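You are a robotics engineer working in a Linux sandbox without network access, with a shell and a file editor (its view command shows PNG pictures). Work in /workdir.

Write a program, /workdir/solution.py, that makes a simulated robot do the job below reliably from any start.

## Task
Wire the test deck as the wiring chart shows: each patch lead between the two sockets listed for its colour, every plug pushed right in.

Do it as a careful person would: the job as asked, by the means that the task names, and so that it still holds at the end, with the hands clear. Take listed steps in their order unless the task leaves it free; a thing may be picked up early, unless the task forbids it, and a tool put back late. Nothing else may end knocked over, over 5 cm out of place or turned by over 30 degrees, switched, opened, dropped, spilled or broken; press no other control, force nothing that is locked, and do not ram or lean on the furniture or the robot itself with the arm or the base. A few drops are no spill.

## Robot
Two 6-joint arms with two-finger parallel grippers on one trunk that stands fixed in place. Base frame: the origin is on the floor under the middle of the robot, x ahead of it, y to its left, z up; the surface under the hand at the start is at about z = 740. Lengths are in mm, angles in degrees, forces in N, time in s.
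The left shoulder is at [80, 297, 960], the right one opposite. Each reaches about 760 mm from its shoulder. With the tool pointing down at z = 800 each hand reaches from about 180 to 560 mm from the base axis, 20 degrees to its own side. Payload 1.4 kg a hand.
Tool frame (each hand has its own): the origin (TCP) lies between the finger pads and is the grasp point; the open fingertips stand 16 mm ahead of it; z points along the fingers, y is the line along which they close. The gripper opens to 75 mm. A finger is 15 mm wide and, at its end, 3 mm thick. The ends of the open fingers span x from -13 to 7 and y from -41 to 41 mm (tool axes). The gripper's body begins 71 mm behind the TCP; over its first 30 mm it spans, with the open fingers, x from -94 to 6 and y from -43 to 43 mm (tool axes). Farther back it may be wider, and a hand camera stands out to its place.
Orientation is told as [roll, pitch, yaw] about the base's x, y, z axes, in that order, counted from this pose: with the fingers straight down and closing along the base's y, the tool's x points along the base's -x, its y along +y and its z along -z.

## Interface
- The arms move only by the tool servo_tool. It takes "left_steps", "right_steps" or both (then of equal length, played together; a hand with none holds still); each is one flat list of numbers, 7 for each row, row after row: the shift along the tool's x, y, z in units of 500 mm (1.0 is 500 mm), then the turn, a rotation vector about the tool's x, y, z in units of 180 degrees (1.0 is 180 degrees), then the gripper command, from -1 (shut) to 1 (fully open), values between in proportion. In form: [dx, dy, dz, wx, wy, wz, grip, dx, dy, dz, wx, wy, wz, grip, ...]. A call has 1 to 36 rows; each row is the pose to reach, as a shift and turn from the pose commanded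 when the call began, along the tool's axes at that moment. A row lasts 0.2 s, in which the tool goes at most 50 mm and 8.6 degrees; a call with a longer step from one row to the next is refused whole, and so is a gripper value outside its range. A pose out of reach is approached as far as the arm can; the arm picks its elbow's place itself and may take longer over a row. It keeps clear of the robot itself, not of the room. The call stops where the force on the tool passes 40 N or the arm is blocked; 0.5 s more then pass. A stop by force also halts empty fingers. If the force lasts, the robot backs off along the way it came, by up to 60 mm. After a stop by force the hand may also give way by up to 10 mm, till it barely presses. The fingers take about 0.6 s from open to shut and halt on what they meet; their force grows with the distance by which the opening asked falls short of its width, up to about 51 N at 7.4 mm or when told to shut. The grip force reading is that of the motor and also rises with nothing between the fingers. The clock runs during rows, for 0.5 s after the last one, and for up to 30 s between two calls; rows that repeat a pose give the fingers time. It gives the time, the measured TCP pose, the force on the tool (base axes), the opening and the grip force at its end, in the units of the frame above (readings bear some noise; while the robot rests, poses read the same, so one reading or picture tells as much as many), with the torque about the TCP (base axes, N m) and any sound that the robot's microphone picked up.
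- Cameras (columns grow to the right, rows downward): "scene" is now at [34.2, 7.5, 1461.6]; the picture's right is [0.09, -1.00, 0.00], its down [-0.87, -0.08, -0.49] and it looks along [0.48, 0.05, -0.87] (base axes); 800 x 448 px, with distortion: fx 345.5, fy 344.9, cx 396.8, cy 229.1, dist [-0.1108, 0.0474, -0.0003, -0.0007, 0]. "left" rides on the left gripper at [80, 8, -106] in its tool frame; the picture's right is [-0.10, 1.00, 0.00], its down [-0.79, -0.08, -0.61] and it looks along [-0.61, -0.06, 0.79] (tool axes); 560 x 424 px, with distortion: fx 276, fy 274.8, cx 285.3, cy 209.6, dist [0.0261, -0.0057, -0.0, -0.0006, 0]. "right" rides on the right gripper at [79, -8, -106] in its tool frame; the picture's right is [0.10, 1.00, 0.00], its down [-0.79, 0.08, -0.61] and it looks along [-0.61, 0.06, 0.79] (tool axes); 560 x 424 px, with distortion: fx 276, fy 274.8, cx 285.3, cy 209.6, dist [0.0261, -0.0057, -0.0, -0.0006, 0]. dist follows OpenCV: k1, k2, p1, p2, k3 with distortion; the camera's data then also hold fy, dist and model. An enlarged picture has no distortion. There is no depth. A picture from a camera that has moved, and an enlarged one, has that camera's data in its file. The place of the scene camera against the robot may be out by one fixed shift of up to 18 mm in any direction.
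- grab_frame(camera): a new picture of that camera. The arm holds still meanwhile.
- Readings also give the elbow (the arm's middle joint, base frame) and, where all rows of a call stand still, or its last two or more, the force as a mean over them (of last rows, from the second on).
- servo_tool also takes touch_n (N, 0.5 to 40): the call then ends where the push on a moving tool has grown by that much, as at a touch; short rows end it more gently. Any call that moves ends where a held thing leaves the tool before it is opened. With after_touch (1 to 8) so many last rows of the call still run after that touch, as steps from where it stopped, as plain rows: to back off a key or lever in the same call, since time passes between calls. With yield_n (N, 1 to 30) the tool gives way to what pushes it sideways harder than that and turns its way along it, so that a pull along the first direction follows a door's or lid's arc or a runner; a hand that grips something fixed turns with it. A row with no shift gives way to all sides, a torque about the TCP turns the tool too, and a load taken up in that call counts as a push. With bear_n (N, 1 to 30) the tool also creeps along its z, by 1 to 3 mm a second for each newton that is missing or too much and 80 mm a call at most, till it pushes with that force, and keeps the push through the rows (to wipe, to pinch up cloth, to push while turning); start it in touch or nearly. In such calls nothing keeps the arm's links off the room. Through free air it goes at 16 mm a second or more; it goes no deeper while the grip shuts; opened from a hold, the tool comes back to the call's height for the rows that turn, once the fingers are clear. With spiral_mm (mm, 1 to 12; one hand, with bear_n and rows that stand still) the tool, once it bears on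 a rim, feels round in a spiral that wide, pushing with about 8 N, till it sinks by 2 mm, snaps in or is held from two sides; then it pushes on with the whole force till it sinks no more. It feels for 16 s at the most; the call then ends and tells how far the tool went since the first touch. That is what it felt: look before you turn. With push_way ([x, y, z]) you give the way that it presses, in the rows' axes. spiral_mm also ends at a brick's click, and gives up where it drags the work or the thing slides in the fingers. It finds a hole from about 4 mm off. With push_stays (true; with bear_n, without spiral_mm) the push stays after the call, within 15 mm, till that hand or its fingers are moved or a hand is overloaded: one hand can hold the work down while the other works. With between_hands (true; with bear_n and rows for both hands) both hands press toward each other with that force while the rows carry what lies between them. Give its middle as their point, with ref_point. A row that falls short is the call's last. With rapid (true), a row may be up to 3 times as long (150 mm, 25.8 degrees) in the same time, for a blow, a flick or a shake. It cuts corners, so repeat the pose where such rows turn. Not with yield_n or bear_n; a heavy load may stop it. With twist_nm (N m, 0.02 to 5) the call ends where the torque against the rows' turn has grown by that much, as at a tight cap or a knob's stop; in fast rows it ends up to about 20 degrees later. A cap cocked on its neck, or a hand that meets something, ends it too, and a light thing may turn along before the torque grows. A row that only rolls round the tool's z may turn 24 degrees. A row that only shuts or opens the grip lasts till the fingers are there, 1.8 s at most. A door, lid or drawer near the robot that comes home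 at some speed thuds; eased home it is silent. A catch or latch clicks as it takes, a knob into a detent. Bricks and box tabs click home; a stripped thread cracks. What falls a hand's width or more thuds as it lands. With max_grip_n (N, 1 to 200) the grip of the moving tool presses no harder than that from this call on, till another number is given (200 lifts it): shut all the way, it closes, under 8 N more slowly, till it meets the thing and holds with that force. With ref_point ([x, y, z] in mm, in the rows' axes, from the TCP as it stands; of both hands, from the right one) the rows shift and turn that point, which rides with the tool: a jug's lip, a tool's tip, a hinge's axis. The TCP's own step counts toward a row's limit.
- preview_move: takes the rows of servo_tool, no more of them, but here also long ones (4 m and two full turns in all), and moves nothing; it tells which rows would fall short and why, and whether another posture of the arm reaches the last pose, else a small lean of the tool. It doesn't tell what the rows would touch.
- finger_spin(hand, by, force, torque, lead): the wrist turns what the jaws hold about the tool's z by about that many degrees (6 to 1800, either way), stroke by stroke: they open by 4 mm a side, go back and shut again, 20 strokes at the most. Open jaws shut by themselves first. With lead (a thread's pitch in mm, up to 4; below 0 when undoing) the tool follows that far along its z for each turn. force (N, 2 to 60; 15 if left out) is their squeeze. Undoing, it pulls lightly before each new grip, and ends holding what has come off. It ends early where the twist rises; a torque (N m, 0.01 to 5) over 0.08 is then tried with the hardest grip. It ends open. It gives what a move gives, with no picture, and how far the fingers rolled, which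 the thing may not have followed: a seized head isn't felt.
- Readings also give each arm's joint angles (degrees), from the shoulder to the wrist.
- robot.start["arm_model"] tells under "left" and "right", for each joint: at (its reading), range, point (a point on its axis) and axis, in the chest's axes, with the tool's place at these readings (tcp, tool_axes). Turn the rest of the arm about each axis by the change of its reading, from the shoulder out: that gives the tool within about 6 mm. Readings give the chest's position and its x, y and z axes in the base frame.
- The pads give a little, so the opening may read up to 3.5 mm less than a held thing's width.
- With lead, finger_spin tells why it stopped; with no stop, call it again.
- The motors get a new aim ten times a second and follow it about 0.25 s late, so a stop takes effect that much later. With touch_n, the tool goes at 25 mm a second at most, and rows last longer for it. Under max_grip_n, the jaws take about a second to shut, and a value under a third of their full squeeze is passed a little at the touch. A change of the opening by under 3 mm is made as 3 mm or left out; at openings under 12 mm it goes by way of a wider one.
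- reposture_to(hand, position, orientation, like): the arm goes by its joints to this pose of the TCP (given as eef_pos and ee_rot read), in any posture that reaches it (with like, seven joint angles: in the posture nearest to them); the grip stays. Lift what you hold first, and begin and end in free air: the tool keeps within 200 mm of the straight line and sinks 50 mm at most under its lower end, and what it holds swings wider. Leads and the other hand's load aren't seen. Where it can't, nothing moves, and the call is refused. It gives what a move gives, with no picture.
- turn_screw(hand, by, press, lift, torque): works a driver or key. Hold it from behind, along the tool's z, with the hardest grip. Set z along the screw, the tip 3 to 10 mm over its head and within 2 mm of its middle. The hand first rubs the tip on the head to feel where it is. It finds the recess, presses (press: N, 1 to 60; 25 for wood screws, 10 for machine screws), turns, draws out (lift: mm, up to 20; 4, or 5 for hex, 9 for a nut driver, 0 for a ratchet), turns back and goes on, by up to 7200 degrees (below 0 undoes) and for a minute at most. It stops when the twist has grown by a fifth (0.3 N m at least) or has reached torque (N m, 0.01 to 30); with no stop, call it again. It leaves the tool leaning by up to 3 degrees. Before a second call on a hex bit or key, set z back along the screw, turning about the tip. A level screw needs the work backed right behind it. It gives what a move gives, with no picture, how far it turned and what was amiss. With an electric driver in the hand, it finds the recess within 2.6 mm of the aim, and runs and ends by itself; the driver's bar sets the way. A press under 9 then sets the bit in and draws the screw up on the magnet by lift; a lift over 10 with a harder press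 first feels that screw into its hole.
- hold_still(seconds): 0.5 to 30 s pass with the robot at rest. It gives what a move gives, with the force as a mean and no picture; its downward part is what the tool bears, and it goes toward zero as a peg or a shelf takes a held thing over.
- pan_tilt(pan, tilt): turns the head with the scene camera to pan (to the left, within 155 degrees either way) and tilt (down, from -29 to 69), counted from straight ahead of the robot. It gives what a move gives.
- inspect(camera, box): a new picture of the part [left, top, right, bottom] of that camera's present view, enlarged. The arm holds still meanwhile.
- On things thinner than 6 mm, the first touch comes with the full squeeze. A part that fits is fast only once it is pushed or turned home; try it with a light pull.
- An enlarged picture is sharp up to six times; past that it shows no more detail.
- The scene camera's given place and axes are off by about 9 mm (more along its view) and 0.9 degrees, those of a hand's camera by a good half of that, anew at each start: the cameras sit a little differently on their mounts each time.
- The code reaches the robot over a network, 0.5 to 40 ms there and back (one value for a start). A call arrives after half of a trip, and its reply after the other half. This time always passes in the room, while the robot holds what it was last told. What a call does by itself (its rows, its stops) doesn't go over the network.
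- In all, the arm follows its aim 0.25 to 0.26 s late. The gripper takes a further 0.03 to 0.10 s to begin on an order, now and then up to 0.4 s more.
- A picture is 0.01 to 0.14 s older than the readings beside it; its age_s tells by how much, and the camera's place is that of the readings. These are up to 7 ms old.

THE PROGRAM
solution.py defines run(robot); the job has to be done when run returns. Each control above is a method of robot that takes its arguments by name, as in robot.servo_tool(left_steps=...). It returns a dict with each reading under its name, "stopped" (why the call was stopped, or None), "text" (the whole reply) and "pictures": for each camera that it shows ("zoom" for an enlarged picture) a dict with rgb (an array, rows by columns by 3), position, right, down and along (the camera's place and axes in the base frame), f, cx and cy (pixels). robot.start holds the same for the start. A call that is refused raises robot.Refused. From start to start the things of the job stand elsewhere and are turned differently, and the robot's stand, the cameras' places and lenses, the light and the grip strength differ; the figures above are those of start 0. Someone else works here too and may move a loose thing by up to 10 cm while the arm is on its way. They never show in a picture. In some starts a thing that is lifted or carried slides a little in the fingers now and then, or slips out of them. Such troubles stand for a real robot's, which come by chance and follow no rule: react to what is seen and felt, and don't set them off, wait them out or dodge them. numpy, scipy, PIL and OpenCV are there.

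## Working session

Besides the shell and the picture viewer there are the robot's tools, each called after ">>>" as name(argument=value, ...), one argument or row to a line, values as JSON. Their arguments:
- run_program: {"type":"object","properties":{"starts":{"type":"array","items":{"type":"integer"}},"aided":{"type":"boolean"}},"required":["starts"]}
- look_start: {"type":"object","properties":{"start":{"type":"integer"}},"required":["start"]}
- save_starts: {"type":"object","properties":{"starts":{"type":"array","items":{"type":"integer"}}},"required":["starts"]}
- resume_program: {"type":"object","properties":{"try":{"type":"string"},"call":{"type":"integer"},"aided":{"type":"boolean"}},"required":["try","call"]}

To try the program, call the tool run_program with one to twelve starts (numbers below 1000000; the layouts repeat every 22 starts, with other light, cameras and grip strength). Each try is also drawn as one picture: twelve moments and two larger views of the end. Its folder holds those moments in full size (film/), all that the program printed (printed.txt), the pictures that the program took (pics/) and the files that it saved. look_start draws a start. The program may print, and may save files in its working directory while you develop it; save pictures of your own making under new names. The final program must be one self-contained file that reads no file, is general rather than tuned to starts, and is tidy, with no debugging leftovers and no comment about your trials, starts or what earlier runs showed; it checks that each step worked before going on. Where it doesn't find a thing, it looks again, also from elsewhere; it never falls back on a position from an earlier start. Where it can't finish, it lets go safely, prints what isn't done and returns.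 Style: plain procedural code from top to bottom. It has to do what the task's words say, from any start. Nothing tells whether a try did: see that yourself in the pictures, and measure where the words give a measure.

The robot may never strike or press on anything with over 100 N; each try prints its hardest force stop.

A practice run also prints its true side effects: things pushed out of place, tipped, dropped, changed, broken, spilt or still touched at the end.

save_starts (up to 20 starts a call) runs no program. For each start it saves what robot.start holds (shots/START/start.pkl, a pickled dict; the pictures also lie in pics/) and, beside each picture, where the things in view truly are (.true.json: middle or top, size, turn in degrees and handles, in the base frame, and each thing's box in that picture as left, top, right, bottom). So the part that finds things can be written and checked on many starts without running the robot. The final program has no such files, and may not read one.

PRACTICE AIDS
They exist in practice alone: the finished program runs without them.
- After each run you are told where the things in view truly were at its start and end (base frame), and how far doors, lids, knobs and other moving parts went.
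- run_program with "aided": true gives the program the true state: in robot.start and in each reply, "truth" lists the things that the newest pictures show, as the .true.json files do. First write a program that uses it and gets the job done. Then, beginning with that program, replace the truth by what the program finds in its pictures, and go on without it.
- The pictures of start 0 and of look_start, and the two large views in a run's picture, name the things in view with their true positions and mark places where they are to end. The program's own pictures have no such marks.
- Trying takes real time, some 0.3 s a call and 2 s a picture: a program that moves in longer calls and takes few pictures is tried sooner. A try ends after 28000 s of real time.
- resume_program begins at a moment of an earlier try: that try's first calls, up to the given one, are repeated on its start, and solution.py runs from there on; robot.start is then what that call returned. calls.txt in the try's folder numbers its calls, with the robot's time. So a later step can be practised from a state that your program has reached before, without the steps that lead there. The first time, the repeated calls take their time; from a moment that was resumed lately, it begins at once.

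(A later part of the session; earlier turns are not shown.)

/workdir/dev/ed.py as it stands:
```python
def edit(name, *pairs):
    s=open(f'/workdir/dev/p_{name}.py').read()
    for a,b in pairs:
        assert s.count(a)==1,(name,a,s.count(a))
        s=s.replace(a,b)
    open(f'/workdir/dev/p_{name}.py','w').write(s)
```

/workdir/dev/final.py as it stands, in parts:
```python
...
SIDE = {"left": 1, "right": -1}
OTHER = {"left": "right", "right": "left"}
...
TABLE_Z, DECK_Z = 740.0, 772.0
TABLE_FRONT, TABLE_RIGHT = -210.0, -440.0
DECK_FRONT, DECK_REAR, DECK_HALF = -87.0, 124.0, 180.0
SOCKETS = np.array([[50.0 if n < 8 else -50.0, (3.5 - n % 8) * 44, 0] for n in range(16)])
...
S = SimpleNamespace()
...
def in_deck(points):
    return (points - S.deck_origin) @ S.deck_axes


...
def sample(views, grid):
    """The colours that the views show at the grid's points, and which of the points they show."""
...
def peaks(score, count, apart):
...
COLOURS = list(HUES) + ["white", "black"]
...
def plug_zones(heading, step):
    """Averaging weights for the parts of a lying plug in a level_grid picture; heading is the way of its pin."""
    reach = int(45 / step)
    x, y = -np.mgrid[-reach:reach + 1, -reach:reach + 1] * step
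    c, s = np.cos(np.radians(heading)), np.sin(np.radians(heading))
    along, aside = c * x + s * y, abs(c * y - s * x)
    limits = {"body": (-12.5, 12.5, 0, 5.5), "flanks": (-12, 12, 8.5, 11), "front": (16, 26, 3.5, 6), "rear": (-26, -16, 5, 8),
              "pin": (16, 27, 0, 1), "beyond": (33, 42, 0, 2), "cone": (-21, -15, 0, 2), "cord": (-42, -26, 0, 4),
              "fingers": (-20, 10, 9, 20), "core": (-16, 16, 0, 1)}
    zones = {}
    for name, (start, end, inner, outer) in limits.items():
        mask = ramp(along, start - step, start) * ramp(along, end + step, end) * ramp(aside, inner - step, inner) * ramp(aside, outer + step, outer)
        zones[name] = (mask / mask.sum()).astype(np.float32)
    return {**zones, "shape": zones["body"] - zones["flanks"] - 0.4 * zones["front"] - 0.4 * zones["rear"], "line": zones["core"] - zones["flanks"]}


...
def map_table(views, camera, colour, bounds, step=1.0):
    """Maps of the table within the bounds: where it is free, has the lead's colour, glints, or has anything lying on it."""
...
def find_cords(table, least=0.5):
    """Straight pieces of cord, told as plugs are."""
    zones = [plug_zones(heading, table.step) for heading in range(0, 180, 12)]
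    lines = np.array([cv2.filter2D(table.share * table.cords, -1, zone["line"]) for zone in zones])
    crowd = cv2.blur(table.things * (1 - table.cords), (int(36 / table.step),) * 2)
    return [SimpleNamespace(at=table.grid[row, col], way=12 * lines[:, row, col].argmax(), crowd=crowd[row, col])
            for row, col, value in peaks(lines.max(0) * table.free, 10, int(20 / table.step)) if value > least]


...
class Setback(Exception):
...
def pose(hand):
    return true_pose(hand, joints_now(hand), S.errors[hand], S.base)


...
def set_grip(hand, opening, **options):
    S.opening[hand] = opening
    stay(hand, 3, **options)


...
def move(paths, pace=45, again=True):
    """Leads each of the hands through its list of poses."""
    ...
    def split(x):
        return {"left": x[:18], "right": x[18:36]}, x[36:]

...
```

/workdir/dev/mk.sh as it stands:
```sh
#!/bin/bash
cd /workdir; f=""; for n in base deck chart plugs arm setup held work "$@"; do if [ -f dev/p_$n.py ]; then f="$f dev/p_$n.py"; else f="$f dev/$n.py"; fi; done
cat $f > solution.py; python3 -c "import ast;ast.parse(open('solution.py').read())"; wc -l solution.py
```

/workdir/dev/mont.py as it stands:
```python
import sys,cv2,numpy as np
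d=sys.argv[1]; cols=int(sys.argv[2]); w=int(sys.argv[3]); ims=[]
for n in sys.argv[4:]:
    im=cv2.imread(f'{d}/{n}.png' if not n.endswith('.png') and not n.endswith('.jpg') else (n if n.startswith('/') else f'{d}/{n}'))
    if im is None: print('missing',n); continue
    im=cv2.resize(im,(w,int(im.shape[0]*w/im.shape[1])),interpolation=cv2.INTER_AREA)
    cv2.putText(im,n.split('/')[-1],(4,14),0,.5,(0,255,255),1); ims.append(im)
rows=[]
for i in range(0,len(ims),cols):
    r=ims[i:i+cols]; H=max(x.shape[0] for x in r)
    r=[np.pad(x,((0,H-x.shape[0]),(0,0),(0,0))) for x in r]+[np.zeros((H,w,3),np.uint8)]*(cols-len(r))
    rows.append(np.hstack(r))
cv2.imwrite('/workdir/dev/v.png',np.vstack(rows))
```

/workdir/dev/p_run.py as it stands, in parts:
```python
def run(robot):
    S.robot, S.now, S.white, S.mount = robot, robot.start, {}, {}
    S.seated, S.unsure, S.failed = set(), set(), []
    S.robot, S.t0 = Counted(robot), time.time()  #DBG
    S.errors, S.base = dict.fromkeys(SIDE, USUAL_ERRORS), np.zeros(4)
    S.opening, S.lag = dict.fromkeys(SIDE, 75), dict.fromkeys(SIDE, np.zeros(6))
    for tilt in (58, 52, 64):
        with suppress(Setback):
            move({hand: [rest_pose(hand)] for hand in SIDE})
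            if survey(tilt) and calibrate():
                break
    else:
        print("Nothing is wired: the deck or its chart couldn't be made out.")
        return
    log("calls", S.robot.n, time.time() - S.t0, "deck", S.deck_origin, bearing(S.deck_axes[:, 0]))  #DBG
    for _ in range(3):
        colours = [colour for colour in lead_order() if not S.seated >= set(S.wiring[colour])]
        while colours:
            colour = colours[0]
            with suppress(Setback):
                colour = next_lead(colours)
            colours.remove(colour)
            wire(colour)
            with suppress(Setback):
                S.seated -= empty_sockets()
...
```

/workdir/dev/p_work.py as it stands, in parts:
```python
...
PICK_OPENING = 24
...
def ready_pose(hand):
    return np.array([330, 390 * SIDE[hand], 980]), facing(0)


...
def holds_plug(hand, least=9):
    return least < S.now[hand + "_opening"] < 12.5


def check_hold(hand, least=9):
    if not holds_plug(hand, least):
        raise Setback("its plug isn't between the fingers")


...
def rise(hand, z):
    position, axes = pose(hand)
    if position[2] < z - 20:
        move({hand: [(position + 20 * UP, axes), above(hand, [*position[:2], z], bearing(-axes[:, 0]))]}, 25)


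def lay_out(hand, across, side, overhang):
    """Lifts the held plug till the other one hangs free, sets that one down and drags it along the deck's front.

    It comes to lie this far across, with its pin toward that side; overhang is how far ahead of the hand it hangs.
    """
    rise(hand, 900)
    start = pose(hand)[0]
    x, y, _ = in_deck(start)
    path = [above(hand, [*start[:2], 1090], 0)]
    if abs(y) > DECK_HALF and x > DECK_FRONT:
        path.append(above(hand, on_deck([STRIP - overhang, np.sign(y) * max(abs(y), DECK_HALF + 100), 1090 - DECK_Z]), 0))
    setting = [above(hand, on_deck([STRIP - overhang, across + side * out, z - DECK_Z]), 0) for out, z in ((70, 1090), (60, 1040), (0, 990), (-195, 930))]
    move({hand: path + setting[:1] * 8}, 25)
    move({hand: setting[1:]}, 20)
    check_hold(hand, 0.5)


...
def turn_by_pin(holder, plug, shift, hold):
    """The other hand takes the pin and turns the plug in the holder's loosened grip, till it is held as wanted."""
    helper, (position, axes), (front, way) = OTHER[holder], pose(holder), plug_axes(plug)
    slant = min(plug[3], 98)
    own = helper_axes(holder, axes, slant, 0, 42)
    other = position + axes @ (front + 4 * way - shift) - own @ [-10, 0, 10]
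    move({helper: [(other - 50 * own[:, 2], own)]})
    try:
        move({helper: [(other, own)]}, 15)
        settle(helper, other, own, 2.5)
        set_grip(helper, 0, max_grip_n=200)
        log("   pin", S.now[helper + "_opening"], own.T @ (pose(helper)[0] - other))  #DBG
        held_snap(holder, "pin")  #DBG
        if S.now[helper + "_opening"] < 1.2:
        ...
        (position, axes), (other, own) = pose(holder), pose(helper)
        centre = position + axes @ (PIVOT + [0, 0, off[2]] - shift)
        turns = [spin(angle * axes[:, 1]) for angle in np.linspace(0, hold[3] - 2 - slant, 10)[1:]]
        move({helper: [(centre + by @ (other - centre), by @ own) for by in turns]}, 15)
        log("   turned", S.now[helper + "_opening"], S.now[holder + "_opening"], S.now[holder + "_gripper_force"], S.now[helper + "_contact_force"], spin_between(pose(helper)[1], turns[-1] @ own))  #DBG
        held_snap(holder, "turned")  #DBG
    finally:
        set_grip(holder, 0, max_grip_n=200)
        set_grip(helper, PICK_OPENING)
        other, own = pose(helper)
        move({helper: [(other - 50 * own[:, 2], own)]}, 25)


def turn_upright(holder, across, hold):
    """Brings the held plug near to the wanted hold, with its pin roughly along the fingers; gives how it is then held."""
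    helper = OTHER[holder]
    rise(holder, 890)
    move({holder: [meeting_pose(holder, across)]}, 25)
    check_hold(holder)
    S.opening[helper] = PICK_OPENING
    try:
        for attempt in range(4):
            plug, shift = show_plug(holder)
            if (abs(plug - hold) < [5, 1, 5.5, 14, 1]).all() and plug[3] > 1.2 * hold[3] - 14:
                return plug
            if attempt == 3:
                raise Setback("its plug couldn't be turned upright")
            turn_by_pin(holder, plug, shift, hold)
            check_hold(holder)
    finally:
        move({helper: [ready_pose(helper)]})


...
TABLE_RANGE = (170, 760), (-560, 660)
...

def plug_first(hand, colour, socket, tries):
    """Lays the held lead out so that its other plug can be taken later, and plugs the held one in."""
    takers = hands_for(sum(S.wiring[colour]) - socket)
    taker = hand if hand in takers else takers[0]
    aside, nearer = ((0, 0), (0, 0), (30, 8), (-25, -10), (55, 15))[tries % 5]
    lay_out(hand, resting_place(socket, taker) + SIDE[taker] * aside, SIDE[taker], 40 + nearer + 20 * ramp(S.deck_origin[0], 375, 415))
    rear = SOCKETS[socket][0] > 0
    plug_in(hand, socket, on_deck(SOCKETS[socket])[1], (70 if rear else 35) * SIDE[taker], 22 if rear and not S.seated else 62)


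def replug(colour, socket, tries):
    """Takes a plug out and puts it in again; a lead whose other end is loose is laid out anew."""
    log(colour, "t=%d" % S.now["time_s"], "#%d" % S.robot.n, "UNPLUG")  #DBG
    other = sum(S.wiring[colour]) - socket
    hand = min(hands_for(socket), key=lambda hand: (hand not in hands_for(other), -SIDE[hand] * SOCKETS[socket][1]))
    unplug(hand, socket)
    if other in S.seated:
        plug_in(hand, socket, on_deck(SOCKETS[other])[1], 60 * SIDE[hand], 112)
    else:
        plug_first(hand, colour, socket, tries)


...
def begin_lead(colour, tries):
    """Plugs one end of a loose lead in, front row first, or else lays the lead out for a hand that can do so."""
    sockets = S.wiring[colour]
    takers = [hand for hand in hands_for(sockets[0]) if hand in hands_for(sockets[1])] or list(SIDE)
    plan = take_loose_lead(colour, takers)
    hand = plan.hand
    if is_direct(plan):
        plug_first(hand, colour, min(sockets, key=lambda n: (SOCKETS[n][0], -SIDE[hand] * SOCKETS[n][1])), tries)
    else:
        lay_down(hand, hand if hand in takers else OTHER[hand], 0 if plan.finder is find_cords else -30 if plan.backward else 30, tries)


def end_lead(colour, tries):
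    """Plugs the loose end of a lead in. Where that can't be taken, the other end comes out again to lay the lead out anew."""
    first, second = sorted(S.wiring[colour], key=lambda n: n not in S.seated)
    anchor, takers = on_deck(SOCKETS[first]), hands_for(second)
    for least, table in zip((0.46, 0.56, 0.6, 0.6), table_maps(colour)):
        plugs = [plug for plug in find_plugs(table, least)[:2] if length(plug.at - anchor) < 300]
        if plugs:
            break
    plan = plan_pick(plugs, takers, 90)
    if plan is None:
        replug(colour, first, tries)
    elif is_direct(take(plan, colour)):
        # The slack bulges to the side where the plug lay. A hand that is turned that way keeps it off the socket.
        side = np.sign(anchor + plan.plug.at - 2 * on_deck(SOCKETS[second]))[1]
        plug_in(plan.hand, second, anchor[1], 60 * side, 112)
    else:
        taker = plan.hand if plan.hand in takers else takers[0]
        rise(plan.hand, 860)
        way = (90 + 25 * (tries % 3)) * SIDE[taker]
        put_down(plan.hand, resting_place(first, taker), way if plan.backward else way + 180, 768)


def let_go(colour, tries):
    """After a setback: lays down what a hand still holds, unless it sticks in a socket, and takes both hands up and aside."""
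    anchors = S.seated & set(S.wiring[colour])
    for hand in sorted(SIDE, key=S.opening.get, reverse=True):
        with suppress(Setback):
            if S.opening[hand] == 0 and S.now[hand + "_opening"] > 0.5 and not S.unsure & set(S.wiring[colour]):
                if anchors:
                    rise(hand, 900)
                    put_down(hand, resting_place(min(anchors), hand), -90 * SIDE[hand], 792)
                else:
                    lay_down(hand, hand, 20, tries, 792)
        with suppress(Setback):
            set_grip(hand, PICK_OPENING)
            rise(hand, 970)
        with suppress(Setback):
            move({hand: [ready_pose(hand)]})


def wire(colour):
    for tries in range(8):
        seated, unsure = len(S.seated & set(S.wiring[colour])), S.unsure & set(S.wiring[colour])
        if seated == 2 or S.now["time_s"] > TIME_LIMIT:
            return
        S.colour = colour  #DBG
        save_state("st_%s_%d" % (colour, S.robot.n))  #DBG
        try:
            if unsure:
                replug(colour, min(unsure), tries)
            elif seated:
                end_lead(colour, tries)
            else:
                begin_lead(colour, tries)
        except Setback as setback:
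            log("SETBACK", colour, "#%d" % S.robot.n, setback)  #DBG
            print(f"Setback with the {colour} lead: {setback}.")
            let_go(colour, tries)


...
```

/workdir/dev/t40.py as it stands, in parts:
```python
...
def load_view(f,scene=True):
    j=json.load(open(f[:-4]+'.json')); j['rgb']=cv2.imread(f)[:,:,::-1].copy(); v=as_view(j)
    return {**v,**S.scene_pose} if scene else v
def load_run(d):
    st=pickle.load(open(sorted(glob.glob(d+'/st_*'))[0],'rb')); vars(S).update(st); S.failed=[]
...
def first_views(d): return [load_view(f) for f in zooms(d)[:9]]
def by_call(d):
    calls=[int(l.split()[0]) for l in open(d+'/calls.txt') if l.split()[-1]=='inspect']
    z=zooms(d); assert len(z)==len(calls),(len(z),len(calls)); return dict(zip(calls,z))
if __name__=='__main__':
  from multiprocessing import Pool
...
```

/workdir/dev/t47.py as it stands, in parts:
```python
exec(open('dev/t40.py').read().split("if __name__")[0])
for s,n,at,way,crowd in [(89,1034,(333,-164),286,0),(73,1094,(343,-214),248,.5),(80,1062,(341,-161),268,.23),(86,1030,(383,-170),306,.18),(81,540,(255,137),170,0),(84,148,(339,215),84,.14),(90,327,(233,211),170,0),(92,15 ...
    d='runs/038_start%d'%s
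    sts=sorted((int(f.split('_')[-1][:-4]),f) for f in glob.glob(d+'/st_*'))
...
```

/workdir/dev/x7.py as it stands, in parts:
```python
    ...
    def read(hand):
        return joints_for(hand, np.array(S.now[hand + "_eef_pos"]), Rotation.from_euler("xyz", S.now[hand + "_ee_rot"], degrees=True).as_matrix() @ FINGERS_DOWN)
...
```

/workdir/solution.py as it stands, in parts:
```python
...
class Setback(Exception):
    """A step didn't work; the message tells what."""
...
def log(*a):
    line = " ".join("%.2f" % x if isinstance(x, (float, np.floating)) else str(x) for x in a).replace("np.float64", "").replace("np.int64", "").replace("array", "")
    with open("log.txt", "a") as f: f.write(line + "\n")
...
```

```bash
cd /workdir && for f in work plugs run; do cp dev/p_$f.py dev/p_${f}_038.bak; done && python3 - <<'E'
exec(open('dev/ed.py').read())
edit('work',
('''    move({hand: setting[1:]}, 20)
    check_hold(hand, 0.5)
''','''    move({hand: setting[1:]}, 20)
'''),
('''    """The other hand takes the pin and turns the plug in the holder's loosened grip, till it is held as wanted."""
''','''    """The other hand takes the pin and turns the plug in the holder's loosened grip, till it is held as wanted.

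    If the plug slips from the holder meanwhile, the other hand keeps it.
    """
'''),
('''        set_grip(helper, PICK_OPENING)
        other, own = pose(helper)
        move({helper: [(other - 50 * own[:, 2], own)]}, 25)
''','''        free = holder if 1.2 < S.now[helper + "_opening"] < 12.5 and not holds_plug(holder) else helper
        set_grip(free, PICK_OPENING)
        position, axes = pose(free)
        move({free: [(position - 50 * axes[:, 2], axes)]}, 25)
'''),
('''    helper = OTHER[holder]
    rise(holder, 890)
''','''    rise(holder, 890)
'''),
('''    S.opening[helper] = PICK_OPENING
    try:
        for attempt''','''    S.opening[OTHER[holder]] = PICK_OPENING
    try:
        for attempt'''),
('''        move({helper: [ready_pose(helper)]})
''','''        move({hand: [ready_pose(hand)] for hand in SIDE if S.opening[hand] > 0})
'''),
('''def plug_first(hand, colour, socket, tries):
    """Lays the held lead out so that its other plug can be taken later, and plugs the held one in."""
''','''def plug_first(hand, colour, socket):
    """Lays the held lead out so that its other plug can be taken later, a little otherwise each time, and plugs the held one in."""
'''),
('''    aside, nearer = ((0, 0), (0, 0), (30, 8), (-25, -10), (55, 15))[tries % 5]
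''','''    aside, nearer = ((0, 0), (0, 0), (20, -30), (45, 8), (-25, -45))[S.laid.count(colour) % 5]
    S.laid.append(colour)
'''),
('40 + nearer + 20 * ramp','40 + nearer + 15 * ramp'),
('def replug(colour, socket, tries):','def replug(colour, socket):'),
('        plug_first(hand, colour, socket, tries)\n','        plug_first(hand, colour, socket)\n'),
('-SIDE[hand] * SOCKETS[n][1])), tries)','-SIDE[hand] * SOCKETS[n][1])))'),
('replug(colour, first, tries)','replug(colour, first)'),
('replug(colour, min(unsure), tries)','replug(colour, min(unsure))'),
('''    """After a setback: lays down what a hand still holds, unless it sticks in a socket, and takes both hands up and aside."""
''','''    """After a setback: lays down what a hand may still hold, unless it sticks in a socket, and takes both hands up and aside."""
'''),
('''            if S.opening[hand] == 0 and S.now[hand + "_opening"] > 0.5 and not S.unsure & set(S.wiring[colour]):
''','''            loaded = S.now[hand + "_opening"] > 0.5 or pose(hand)[0][2] > 810
            if S.opening[hand] == 0 and loaded and not S.unsure & set(S.wiring[colour]):
'''),
)
edit('run',('S.seated, S.unsure, S.failed = set(), set(), []','S.seated, S.unsure, S.failed, S.laid = set(), set(), [], []'))
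edit('plugs',
('''    """Straight pieces of cord, told as plugs are."""''','''    """Straight pieces of cord with bare table on both sides, told as plugs are."""'''),
('''    lines = np.array([cv2.filter2D(table.share * table.cords, -1, zone["line"]) for zone in zones])
''','''    lines = np.array([cv2.filter2D(table.share * table.cords, -1, zone["core"]) - cv2.filter2D(np.maximum(table.share, table.things), -1, zone["flanks"])
                      for zone in zones])
'''),
(''', "line": zones["core"] - zones["flanks"]}''','}'),
('''    crowd = cv2.blur(table.things * (1 - table.cords), (int(36 / table.step),) * 2)
''','''    crowd = cv2.blur(table.things * (1 - table.cords), (int(36 / table.step),) * 2)
    own_station = table.free & (in_deck(table.grid)[..., 1] < STATION_LEFT)
'''),
('peaks(lines.max(0) * table.free, 10,','peaks(lines.max(0) * own_station, 10,'),
)
edit('base',('TABLE_FRONT, TABLE_RIGHT = -210.0, -440.0','TABLE_FRONT, TABLE_RIGHT, STATION_LEFT = -210.0, -440.0, 470.0'))
E
dev/mk.sh dbg run; grep -n "find_cords cost" runs/03[5-8]*/log.txt | cut -c1-150 | awk -F: '{print $1}' | uniq -c; grep -n "find_cords cost" runs/03[5-8]*/log.txt | grep -v start87 | cut -c1-150; grep -h "find_cords cost" runs/038_start87/log.txt | cut -c1-120
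```

```text
1547 solution.py
      8 runs/037_start68/log.txt
     22 runs/038_start87/log.txt
runs/037_start68/log.txt:174:black t=752 #467 right 6 0 True False find_cords cost 56.79 [ 164.4 -445.8] 0
runs/037_start68/log.txt:182:black t=798 #509 right 6 0 True False find_cords cost 57.33 [ 182.4 -445.8] 0
runs/037_start68/log.txt:190:black t=845 #551 right 12 0 True False find_cords cost 59.68 [ 207.4 -446.7] 0
runs/037_start68/log.txt:198:black t=895 #594 right 0 0 True False find_cords cost 62.82 [ -90.6 -453.8] 0
runs/037_start68/log.txt:206:black t=941 #636 right 0 0 True False find_cords cost 55.72 [ 133.4 -444.9] 0
runs/037_start68/log.txt:214:black t=988 #678 right 0 0 True False find_cords cost 58.47 [ 113.4 -447. ] 0
runs/037_start68/log.txt:222:black t=1037 #721 right 0 0 True False find_cords cost 55.64 [  86.4 -446.1] 0
runs/037_start68/log.txt:230:black t=1084 #763 right 0 0 True False find_cords cost 63.19 [ -48.6 -452.6] 0
white t=904 #562 left 0 0 False False find_cords cost 40.86 [-172.9  -25.3] 96
white t=956 #604 left 0 0 False False find_cords cost 41.28 [-173.8   25.7] 96
white t=1008 #646 left 0 0 False False find_cords cost 41.39 [-173.8   46.7] 84
white t=1061 #688 left 0 0 False False find_cords cost 43.58 [-174.9    3.7] 96
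white t=1113 #730 left 0 0 False False find_cords cost 45.63 [-172.7   66.7] 84
white t=1166 #772 left 0 0 False False find_cords cost 50.89 [-192.   -30.3] 96
white t=2193 #1409 left 0 0 False False find_cords cost 51.27 [-173.   -68.3] 96
white t=2248 #1451 left 0 0 False False find_cords cost 50.29 [-191.7   52.7] 96
white t=2300 #1493 left 0 0 False False find_cords cost 52.28 [-189.9    1.7] 84
white t=2352 #1535 left 0 0 False False find_cords cost 52.20 [-191.8   24.7] 84
white t=2405 #1577 left 0 0 False False find_cords cost 42.51 [-173.   -47.3] 84
white t=2457 #1619 left -6 0 False False find_cords cost 65.60 [-172.9  -25.3] 96
white t=2510 #1661 left -6 0 False False find_cords cost 65.84 [-173.8   25.7] 96
white t=2563 #1703 left -6 0 False False find_cords cost 66.11 [-175.8   45.7] 84
white t=2619 #1752 left -6 0 False False find_cords cost 68.19 [-175.   -47.3] 96
white t=2672 #1794 left -6 0 False False find_cords cost 68.68 [-173.9    3.7] 96
white t=2724 #1836 left -6 0 False False find_cords cost 69.54 [-174.7   65.7] 84
white t=2776 #1878 right -12 0 False False find_cords cost 69.70 [-209.6 -305.2] 144
white t=2817 #1914 left 12 0 True False find_cords cost 70.53 [ 81.4 534.1] 0
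white t=2875 #1959 left 0 0 False False find_cords cost 55.24 [-192.   -56.3] 84
white t=2929 #2001 left 12 0 False False find_cords cost 60.03 [ 72.4 521.1] 168
white t=2979 #2043 left -6 0 False False find_cords cost 75.56 [-175.   -66.3] 96
```

```bash
cd /workdir && cat > dev/t48.py <<'E'
exec(open('dev/t40.py').read().split("if __name__")[0])
from multiprocessing import Pool
def one(d):
    load_run(d); vs=first_views(d); out=[]; im=None
    for c in COLOURS:
        S.colour=c
        t=map_table(vs,'scene',c,TABLE_RANGE)
        if im is None: im=np.clip(sample(vs,t.grid)[0],0,255).astype(np.uint8)[:,:,::-1].copy()
        cs=find_cords(t); out.append('%s %d'%(c[:3],len(cs)))
        for p in cs:
            r,k=(t.grid[0,0,:2]-p.at[:2]).astype(int); cv2.circle(im,(k,r),7,(0,255,255),1); cv2.putText(im,c[:3] if c[0]=='b' else c[0],(k+8,r),0,0.5,(0,0,255),1)
    cv2.imwrite('dev/c_%s.jpg'%d[-2:],im)
    return d[5:]+' '+' | '.join(out)
with Pool(2) as p:
    for l in p.imap(one,['runs/038_start%d'%s for s in (87,81,90,73)]): print(l)
d='runs/038_start87'; load_run(d); b=by_call(d); ks=[k for k in b if 539<k<552]; print(ks)
S.colour='white'; t=map_table([load_view(b[k]) for k in ks[:9]],'scene','white',TABLE_RANGE); print([(in_deck(p.at).round(),p.way) for p in find_cords(t)])
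E
python3 dev/t48.py && python3 dev/mont.py . 2 950 /workdir/dev/c_87.jpg /workdir/dev/c_81.jpg /workdir/dev/c_90.jpg /workdir/dev/c_73.jpg
```

```text
038_start87 red 10 | ora 9 | yel 10 | gre 10 | blu 10 | pur 7 | whi 10 | bla 10
038_start81 red 10 | ora 10 | yel 10 | gre 10 | blu 10 | pur 10 | whi 10 | bla 10
038_start90 red 10 | ora 10 | yel 10 | gre 10 | blu 10 | pur 10 | whi 10 | bla 10
038_start73 red 10 | ora 5 | yel 10 | gre 7 | blu 10 | pur 10 | whi 10 | bla 10
[540, 541, 542, 543, 544, 545, 546, 547, 548, 550]
[(array([-174.,   26.,  -26.]), np.int64(96)), (array([-173.,  -25.,  -26.]), np.int64(96)), (array([-173.,  -61.,  -26.]), np.int64(84)), (array([-174.,   56.,  -26.]), np.int64(84)), (array([181.,  21., -26.]), np.int64(84)), (array([ 227., -218.,  -26.]), np.int64(168)), (array([-190.,  -38.,  -26.]), np.int64(96)), (array([ 247., -222.,  -26.]), np.int64(168)), (array([180.,   1., -26.]), np.int64(84))]
```

View /workdir/dev/v.png

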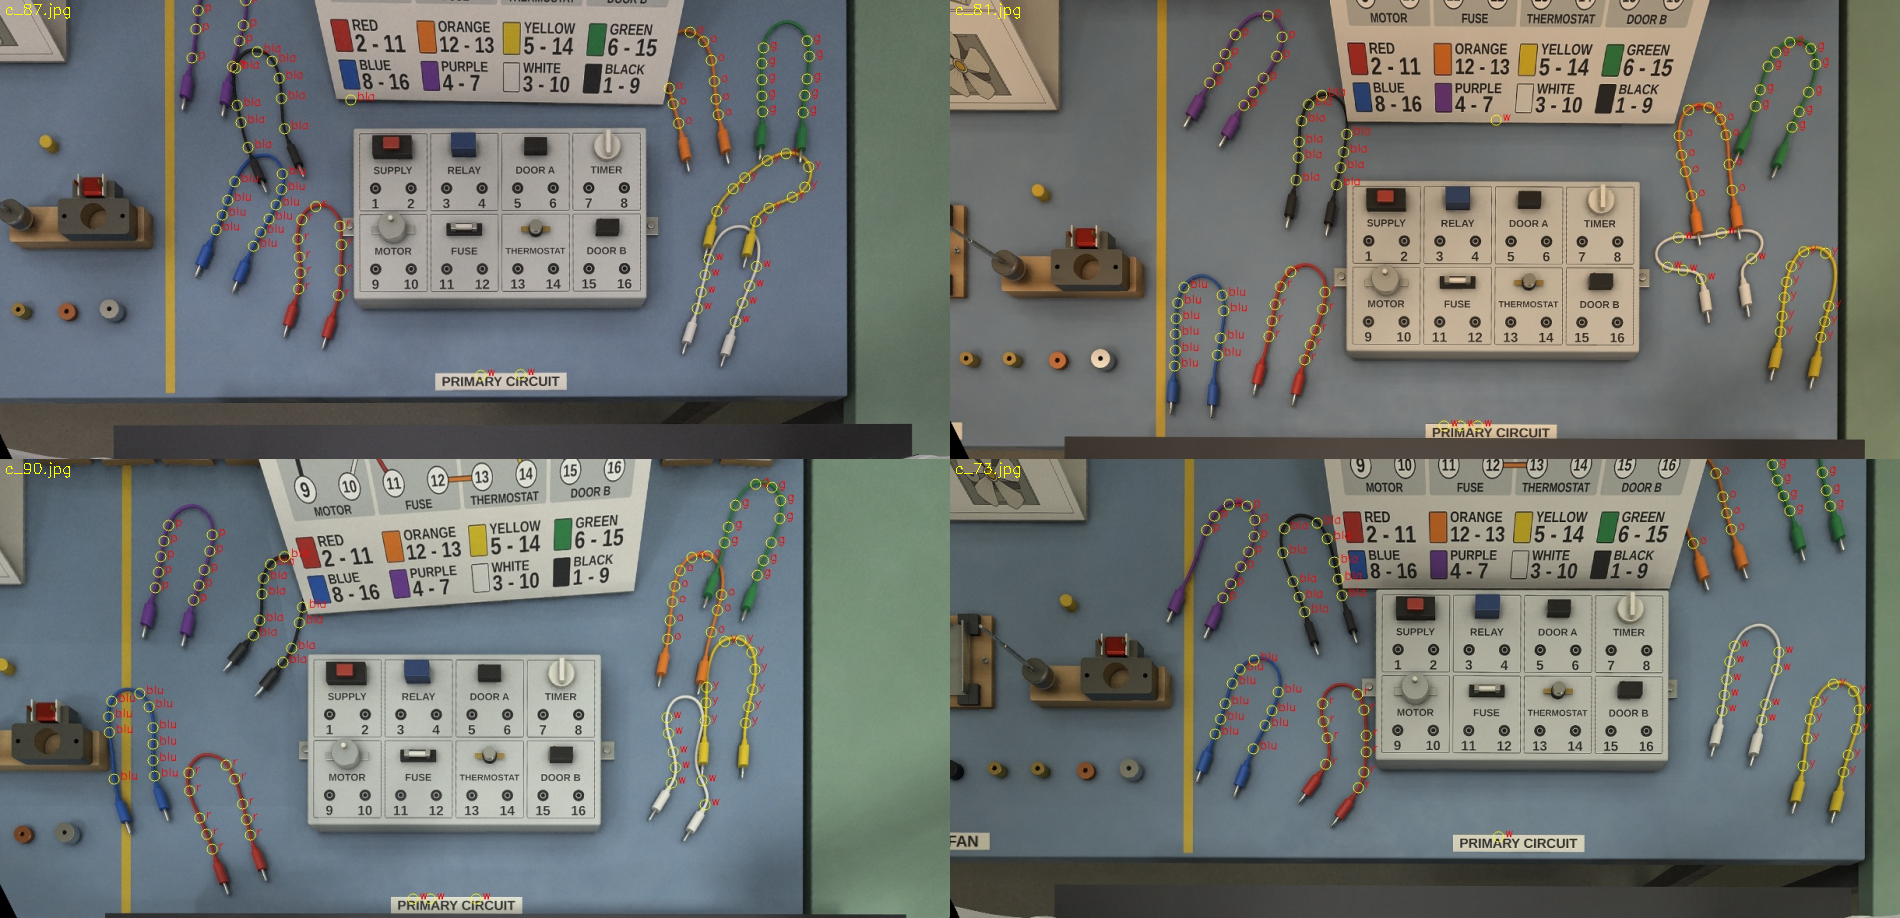

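```bash
cd /workdir && python3 - <<'E'
exec(open('dev/ed.py').read())
edit('plugs',
('''    """Straight pieces of cord with bare table on both sides, told as plugs are."""''','''    """Straight pieces of cord, told as plugs are. The edge of a broad patch of their colour, such as a label, is none."""'''),
('''    lines = np.array([cv2.filter2D(table.share * table.cords, -1, zone["core"]) - cv2.filter2D(np.maximum(table.share, table.things), -1, zone["flanks"])
                      for zone in zones])
''','''    lines = np.array([cv2.filter2D(table.share * table.cords, -1, zone["core"] - zone["flanks"]) for zone in zones])
'''),
('''    own_station = table.free & (in_deck(table.grid)[..., 1] < STATION_LEFT)
''','''    broad = cv2.dilate(cv2.blur(table.share, (int(30 / table.step),) * 2), np.ones((int(20 / table.step),) * 2)) > 0.3
    allowed = table.free & ~broad & (in_deck(table.grid)[..., 1] < STATION_LEFT)
'''),
('peaks(lines.max(0) * own_station, 10,','peaks(lines.max(0) * allowed, 10,'),
)
E
dev/mk.sh dbg run; python3 dev/t48.py && python3 dev/mont.py . 2 950 /workdir/dev/c_87.jpg /workdir/dev/c_81.jpg /workdir/dev/c_90.jpg /workdir/dev/c_73.jpg
```

```text
1547 solution.py
038_start87 red 10 | ora 9 | yel 10 | gre 10 | blu 10 | pur 7 | whi 10 | bla 10
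038_start81 red 10 | ora 10 | yel 10 | gre 10 | blu 10 | pur 10 | whi 10 | bla 10
038_start90 red 10 | ora 10 | yel 10 | gre 10 | blu 10 | pur 10 | whi 10 | bla 10
038_start73 red 10 | ora 5 | yel 10 | gre 6 | blu 10 | pur 10 | whi 10 | bla 10
[540, 541, 542, 543, 544, 545, 546, 547, 548, 550]
[(array([ 227., -218.,  -26.]), np.int64(168)), (array([ 252., -223.,  -26.]), np.int64(168)), (array([181.,  21., -26.]), np.int64(84)), (array([ 272., -227.,  -26.]), np.int64(168)), (array([180.,   1., -26.]), np.int64(84)), (array([ 294., -232.,  -26.]), np.int64(168)), (array([180., -24., -26.]), np.int64(84))]
```

View /workdir/dev/v.png

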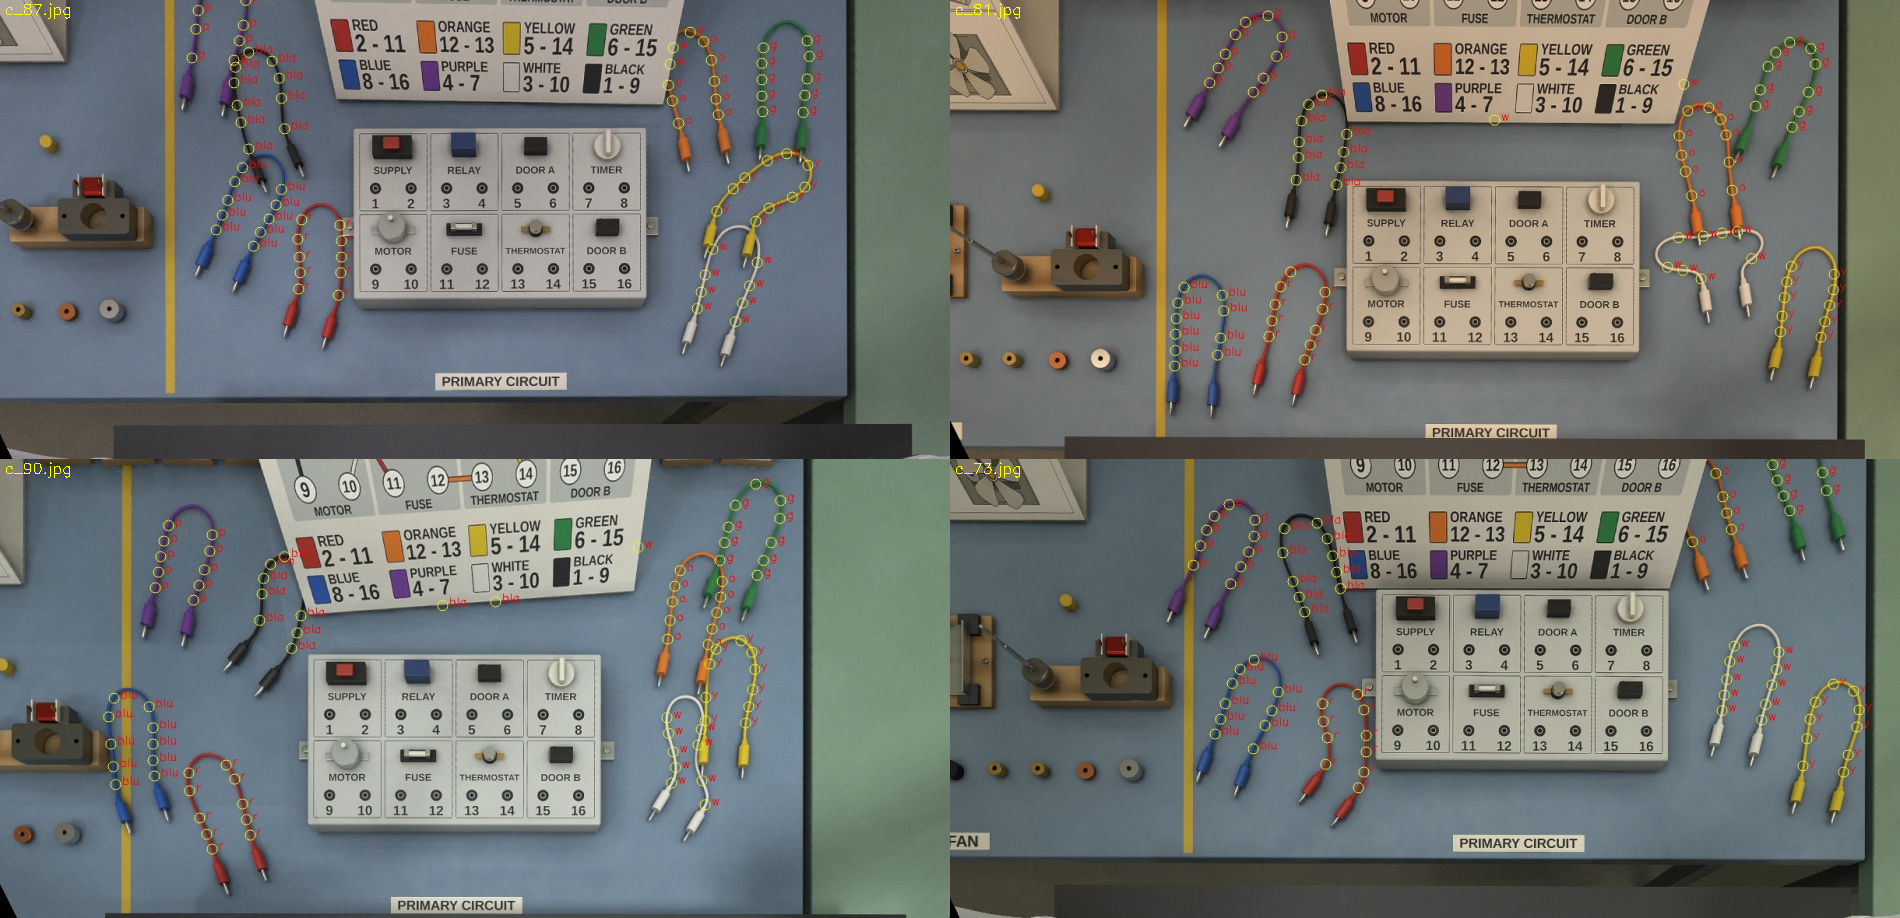

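```bash
cd /workdir && cat dev/mk.sh dev/final.sh && sed -e 's/for _ in range(3):/for _ in range(1):/' -e 's/if not S.seated >= set(S.wiring\[colour\])\]/if not S.seated >= set(S.wiring[colour])][:2]/' dev/p_run.py > dev/p_loss.py && cat >> dev/p_loss.py <<'E'


LOST = set()
def held_snap(hand, tag):
    key = (S.colour, len(S.seated & set(S.wiring[S.colour])))
    if tag == "turned" and key not in LOST and (key[1] + len({c for c, _ in LOST} - {S.colour})) % 2 == S.robot.start["left_eef_pos"][0] * 10 // 1 % 2:
        LOST.add(key)
        log("FORCED LOSS", key, "#%d" % S.robot.n)
        position, axes = pose(hand)
        set_grip(hand, 20)
        move({hand: [(position - 25 * axes[:, 2], axes)]}, 10)
        set_grip(hand, 0)
        raise Setback("a move was stopped")
    if tag == "turned": LOST.add((S.colour, -1))
E
dev/mk.sh dbg loss && python3 -c "exec(open('solution.py').read())"
```

```text
#!/bin/bash
cd /workdir; f=""; for n in base deck chart plugs arm setup held work "$@"; do if [ -f dev/p_$n.py ]; then f="$f dev/p_$n.py"; else f="$f dev/$n.py"; fi; done
cat $f > solution.py; python3 -c "import ast;ast.parse(open('solution.py').read())"; wc -l solution.py
#!/bin/bash
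cd /workdir; for n in base deck chart plugs arm setup held work run; do cat dev/p_$n.py; done | grep -v '#DBG' > ${1:-solution.py}; python3 dev/names.py ${1:-solution.py}; wc -l ${1:-solution.py}
1561 solution.py
```

>>> run_program(
  starts=[74,78,81,86],
  aided=true,
)

```text
start 74: the program ran to its end; ended at 684 s after 417 calls; force stops 0; side effects: none; picture: runs/039_start74/film.png
truly, at the start (base frame, mm): blue patch lead middle [502.0, 398.0, 743.0]; blue banana plug middle [411.0, 359.0, 746.0], turned -52.0 degrees; blue banana plug middle [443.0, 318.0, 746.0], turned -52.0 degrees; red patch lead middle [364.0, 190.0, 743.0]; red banana plug middle [269.0, 220.0, 746.0], turned -93.0 degrees; red banana plug middle [267.0, 168.0, 746.0], turned -93.0 degrees; white patch lead middle [386.0, -325.0, 743.0]; white banana plug middle [302.0, -272.0, 746.0], turned -108.0 degrees; white banana plug middle [287.0, -322.0, 746.0], turned -107.0 degrees; yellow patch lead middle [467.0, -371.0, 744.0]; yellow banana plug middle [368.0, -371.0, 746.0], turned -72.0 degrees; yellow banana plug middle [381.0, -423.0, 746.0], turned -76.0 degrees; purple patch lead middle [621.0, 338.0, 743.0]; purple banana plug middle [522.0, 348.0, 746.0], turned -81.0 degrees; purple banana plug middle [530.0, 297.0, 746.0], turned -81.0 degrees; black patch lead middle [602.0, 195.0, 743.0]
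truly, at the end (base frame, mm): blue patch lead middle [502.0, 398.0, 743.0]; blue banana plug middle [411.0, 359.0, 746.0], turned -52.0 degrees; blue banana plug middle [443.0, 318.0, 746.0], turned -52.0 degrees; red patch lead middle [367.0, 179.0, 743.0]; red banana plug middle [277.0, 144.0, 746.0], turned -60.0 degrees; red banana plug middle [284.0, 132.0, 746.0], turned -72.0 degrees; white patch lead middle [386.0, -325.0, 743.0]; white banana plug middle [301.0, -271.0, 746.0], turned -107.0 degrees; white banana plug middle [287.0, -322.0, 746.0], turned -108.0 degrees; yellow patch lead middle [467.0, -371.0, 744.0]; yellow banana plug middle [368.0, -370.0, 746.0], turned -72.0 degrees; yellow banana plug middle [381.0, -422.0, 746.0], turned -76.0 degrees; purple patch lead middle [479.0, -105.0, 803.0]; purple banana plug middle [475.0, -145.0, 781.0], turned -30.0 degrees; purple banana plug middle [475.0, -13.0, 781.0], turned 2.0 degrees; black patch lead middle [413.0, 126.0, 802.0]
Setback with the purple lead: a move was stopped.
Setback with the black lead: a move was stopped.
Not done: the red lead isn't in socket 2.
Not done: the red lead isn't in socket 11.
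Not done: the orange lead isn't in socket 12.
Not done: the orange lead isn't in socket 13.
Not done: the yellow lead isn't in socket 5.
Not done: the yellow lead isn't in socket 14.
Not done: the green lead isn't in socket 6.
Not done: the green lead isn't in socket 15.
Not done: the blue lead isn't in socket 8.
Not done: the blue lead isn't in socket 16.
Not done: the white lead isn't in socket 10.
Not done: the white lead isn't in socket 3.

start 78: the program ran to its end; ended at 626 s after 375 calls; force stops 1, the hardest at 40 N; side effects: none; picture: runs/039_start78/film.png
truly, at the start (base frame, mm): blue patch lead middle [482.0, 497.0, 750.0]; blue banana plug middle [389.0, 464.0, 746.0], turned -52.0 degrees; blue banana plug middle [420.0, 423.0, 746.0], turned -52.0 degrees; red patch lead middle [421.0, 404.0, 743.0]; red banana plug middle [323.0, 389.0, 746.0], turned -66.0 degrees; red banana plug middle [344.0, 341.0, 746.0], turned -66.0 degrees; white patch lead middle [477.0, -209.0, 743.0]; white banana plug middle [383.0, -178.0, 746.0], turned -93.0 degrees; white banana plug middle [380.0, -229.0, 746.0], turned -93.0 degrees; yellow patch lead middle [369.0, -291.0, 743.0]; yellow banana plug middle [292.0, -227.0, 746.0], turned -114.0 degrees; yellow banana plug middle [271.0, -274.0, 746.0], turned -114.0 degrees; purple patch lead middle [704.0, 388.0, 743.0]; purple banana plug middle [618.0, 438.0, 746.0], turned -105.0 degrees; purple banana plug middle [604.0, 388.0, 746.0], turned -105.0 degrees; black patch lead middle [639.0, 306.0, 743.0]
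truly, at the end (base frame, mm): blue patch lead middle [482.0, 497.0, 750.0]; blue banana plug middle [389.0, 464.0, 746.0], turned -52.0 degrees; blue banana plug middle [420.0, 423.0, 746.0], turned -52.0 degrees; red patch lead middle [421.0, 404.0, 743.0]; red banana plug middle [323.0, 389.0, 746.0], turned -66.0 degrees; red banana plug middle [344.0, 341.0, 746.0], turned -66.0 degrees; white patch lead middle [477.0, -209.0, 743.0]; white banana plug middle [383.0, -178.0, 746.0], turned -93.0 degrees; white banana plug middle [380.0, -229.0, 746.0], turned -93.0 degrees; yellow patch lead middle [371.0, -279.0, 743.0]; yellow banana plug middle [292.0, -215.0, 746.0], turned -107.0 degrees; yellow banana plug middle [270.0, -275.0, 746.0], turned -112.0 degrees; purple patch lead middle [474.0, 40.0, 808.0]; purple banana plug middle [475.0, -45.0, 781.0], turned 121.0 degrees; purple banana plug middle [475.0, 87.0, 781.0], turned -149.0 degrees; black patch lead middle [448.0, 236.0, 796.0]
Setback with the purple lead: a move was stopped.
Setback with the black lead: a move was stopped.
Not done: the red lead isn't in socket 2.
Not done: the red lead isn't in socket 11.
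Not done: the orange lead isn't in socket 12.
Not done: the orange lead isn't in socket 13.
Not done: the yellow lead isn't in socket 5.
Not done: the yellow lead isn't in socket 14.
Not done: the green lead isn't in socket 6.
Not done: the green lead isn't in socket 15.
Not done: the blue lead isn't in socket 8.
Not done: the blue lead isn't in socket 16.
Not done: the white lead isn't in socket 10.
Not done: the white lead isn't in socket 3.

start 81: the program ran to its end; ended at 835 s after 507 calls; force stops 0; side effects: none; picture: runs/039_start81/film.png
truly, at the start (base frame, mm): blue patch lead middle [334.0, 343.0, 743.0]; blue banana plug middle [240.0, 375.0, 746.0], turned -94.0 degrees; blue banana plug middle [237.0, 324.0, 746.0], turned -94.0 degrees; red patch lead middle [350.0, 216.0, 743.0]; red banana plug middle [264.0, 265.0, 746.0], turned -104.0 degrees; red banana plug middle [251.0, 215.0, 746.0], turned -104.0 degrees; white patch lead middle [430.0, -316.0, 742.0]; white banana plug middle [360.0, -310.0, 746.0], turned -81.0 degrees; white banana plug middle [368.0, -361.0, 746.0], turned -81.0 degrees; yellow patch lead middle [375.0, -444.0, 743.0]; yellow banana plug middle [286.0, -399.0, 746.0], turned -102.0 degrees; yellow banana plug middle [275.0, -450.0, 746.0], turned -102.0 degrees; purple patch lead middle [678.0, 280.0, 743.0]; purple banana plug middle [607.0, 349.0, 746.0], turned -119.0 degrees; purple banana plug middle [581.0, 304.0, 746.0], turned -119.0 degrees; black patch lead middle [570.0, 185.0, 743.0]
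truly, at the end (base frame, mm): blue patch lead middle [331.0, 328.0, 743.0]; blue banana plug middle [241.0, 376.0, 746.0], turned -105.0 degrees; blue banana plug middle [239.0, 338.0, 746.0], turned -114.0 degrees; red patch lead middle [359.0, 220.0, 743.0]; red banana plug middle [269.0, 267.0, 746.0], turned -106.0 degrees; red banana plug middle [269.0, 233.0, 746.0], turned -117.0 degrees; white patch lead middle [430.0, -316.0, 742.0]; white banana plug middle [360.0, -310.0, 746.0], turned -81.0 degrees; white banana plug middle [368.0, -361.0, 746.0], turned -81.0 degrees; yellow patch lead middle [375.0, -444.0, 743.0]; yellow banana plug middle [286.0, -399.0, 746.0], turned -102.0 degrees; yellow banana plug middle [275.0, -450.0, 746.0], turned -102.0 degrees; purple patch lead middle [392.0, -104.0, 812.0]; purple banana plug middle [425.0, -145.0, 781.0], turned -113.0 degrees; purple banana plug middle [425.0, -13.0, 781.0], turned 92.0 degrees; black patch lead middle [272.0, 187.0, 772.0]
Setback with the purple lead: a move was stopped.
Setback with the black lead: a move was stopped.
Setback with the black lead: its plug isn't between the fingers.
Not done: the red lead isn't in socket 2.
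Not done: the red lead isn't in socket 11.
Not done: the orange lead isn't in socket 12.
Not done: the orange lead isn't in socket 13.
Not done: the yellow lead isn't in socket 5.
Not done: the yellow lead isn't in socket 14.
Not done: the green lead isn't in socket 6.
Not done: the green lead isn't in socket 15.
Not done: the blue lead isn't in socket 8.
Not done: the blue lead isn't in socket 16.
Not done: the white lead isn't in socket 10.
Not done: the white lead isn't in socket 3.
Not done: the black lead isn't in socket 1.

start 86: the program ran to its end; ended at 658 s after 405 calls; force stops 0; side effects: none; picture: runs/039_start86/film.png
truly, at the start (base frame, mm): blue patch lead middle [457.0, 419.0, 743.0]; blue banana plug middle [359.0, 402.0, 746.0], turned -65.0 degrees; blue banana plug middle [381.0, 355.0, 746.0], turned -65.0 degrees; red patch lead middle [419.0, 223.0, 743.0]; red banana plug middle [334.0, 224.0, 746.0], turned -95.0 degrees; red banana plug middle [330.0, 172.0, 746.0], turned -95.0 degrees; white patch lead middle [427.0, -278.0, 743.0]; white banana plug middle [346.0, -220.0, 746.0], turned -111.0 degrees; white banana plug middle [328.0, -269.0, 746.0], turned -111.0 degrees; yellow patch lead middle [525.0, -344.0, 743.0]; yellow banana plug middle [435.0, -332.0, 746.0], turned -57.0 degrees; yellow banana plug middle [463.0, -374.0, 746.0], turned -58.0 degrees; purple patch lead middle [725.0, 419.0, 743.0]; purple banana plug middle [628.0, 444.0, 746.0], turned -89.0 degrees; purple banana plug middle [629.0, 392.0, 746.0], turned -89.0 degrees; black patch lead middle [689.0, 316.0, 743.0]
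truly, at the end (base frame, mm): blue patch lead middle [457.0, 419.0, 743.0]; blue banana plug middle [359.0, 402.0, 746.0], turned -65.0 degrees; blue banana plug middle [381.0, 355.0, 746.0], turned -65.0 degrees; red patch lead middle [413.0, 217.0, 743.0]; red banana plug middle [331.0, 221.0, 746.0], turned -97.0 degrees; red banana plug middle [328.0, 152.0, 746.0], turned -79.0 degrees; white patch lead middle [427.0, -239.0, 743.0]; white banana plug middle [362.0, -136.0, 746.0], turned -142.0 degrees; white banana plug middle [327.0, -268.0, 746.0], turned -100.0 degrees; yellow patch lead middle [525.0, -344.0, 743.0]; yellow banana plug middle [435.0, -332.0, 746.0], turned -56.0 degrees; yellow banana plug middle [463.0, -374.0, 746.0], turned -58.0 degrees; purple patch lead middle [521.0, -24.0, 808.0]; purple banana plug middle [525.0, 37.0, 781.0], turned -24.0 degrees; purple banana plug middle [525.0, -95.0, 781.0], turned -10.0 degrees; black patch lead middle [500.0, 200.0, 801.0]
Setback with the purple lead: a move was stopped.
Setback with the black lead: a move was stopped.
Not done: the red lead isn't in socket 2.
Not done: the red lead isn't in socket 11.
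Not done: the orange lead isn't in socket 12.
Not done: the orange lead isn't in socket 13.
Not done: the yellow lead isn't in socket 5.
Not done: the yellow lead isn't in socket 14.
Not done: the green lead isn't in socket 6.
Not done: the green lead isn't in socket 15.
Not done: the blue lead isn't in socket 8.
Not done: the blue lead isn't in socket 16.
Not done: the white lead isn't in socket 10.
Not done: the white lead isn't in socket 3.
```

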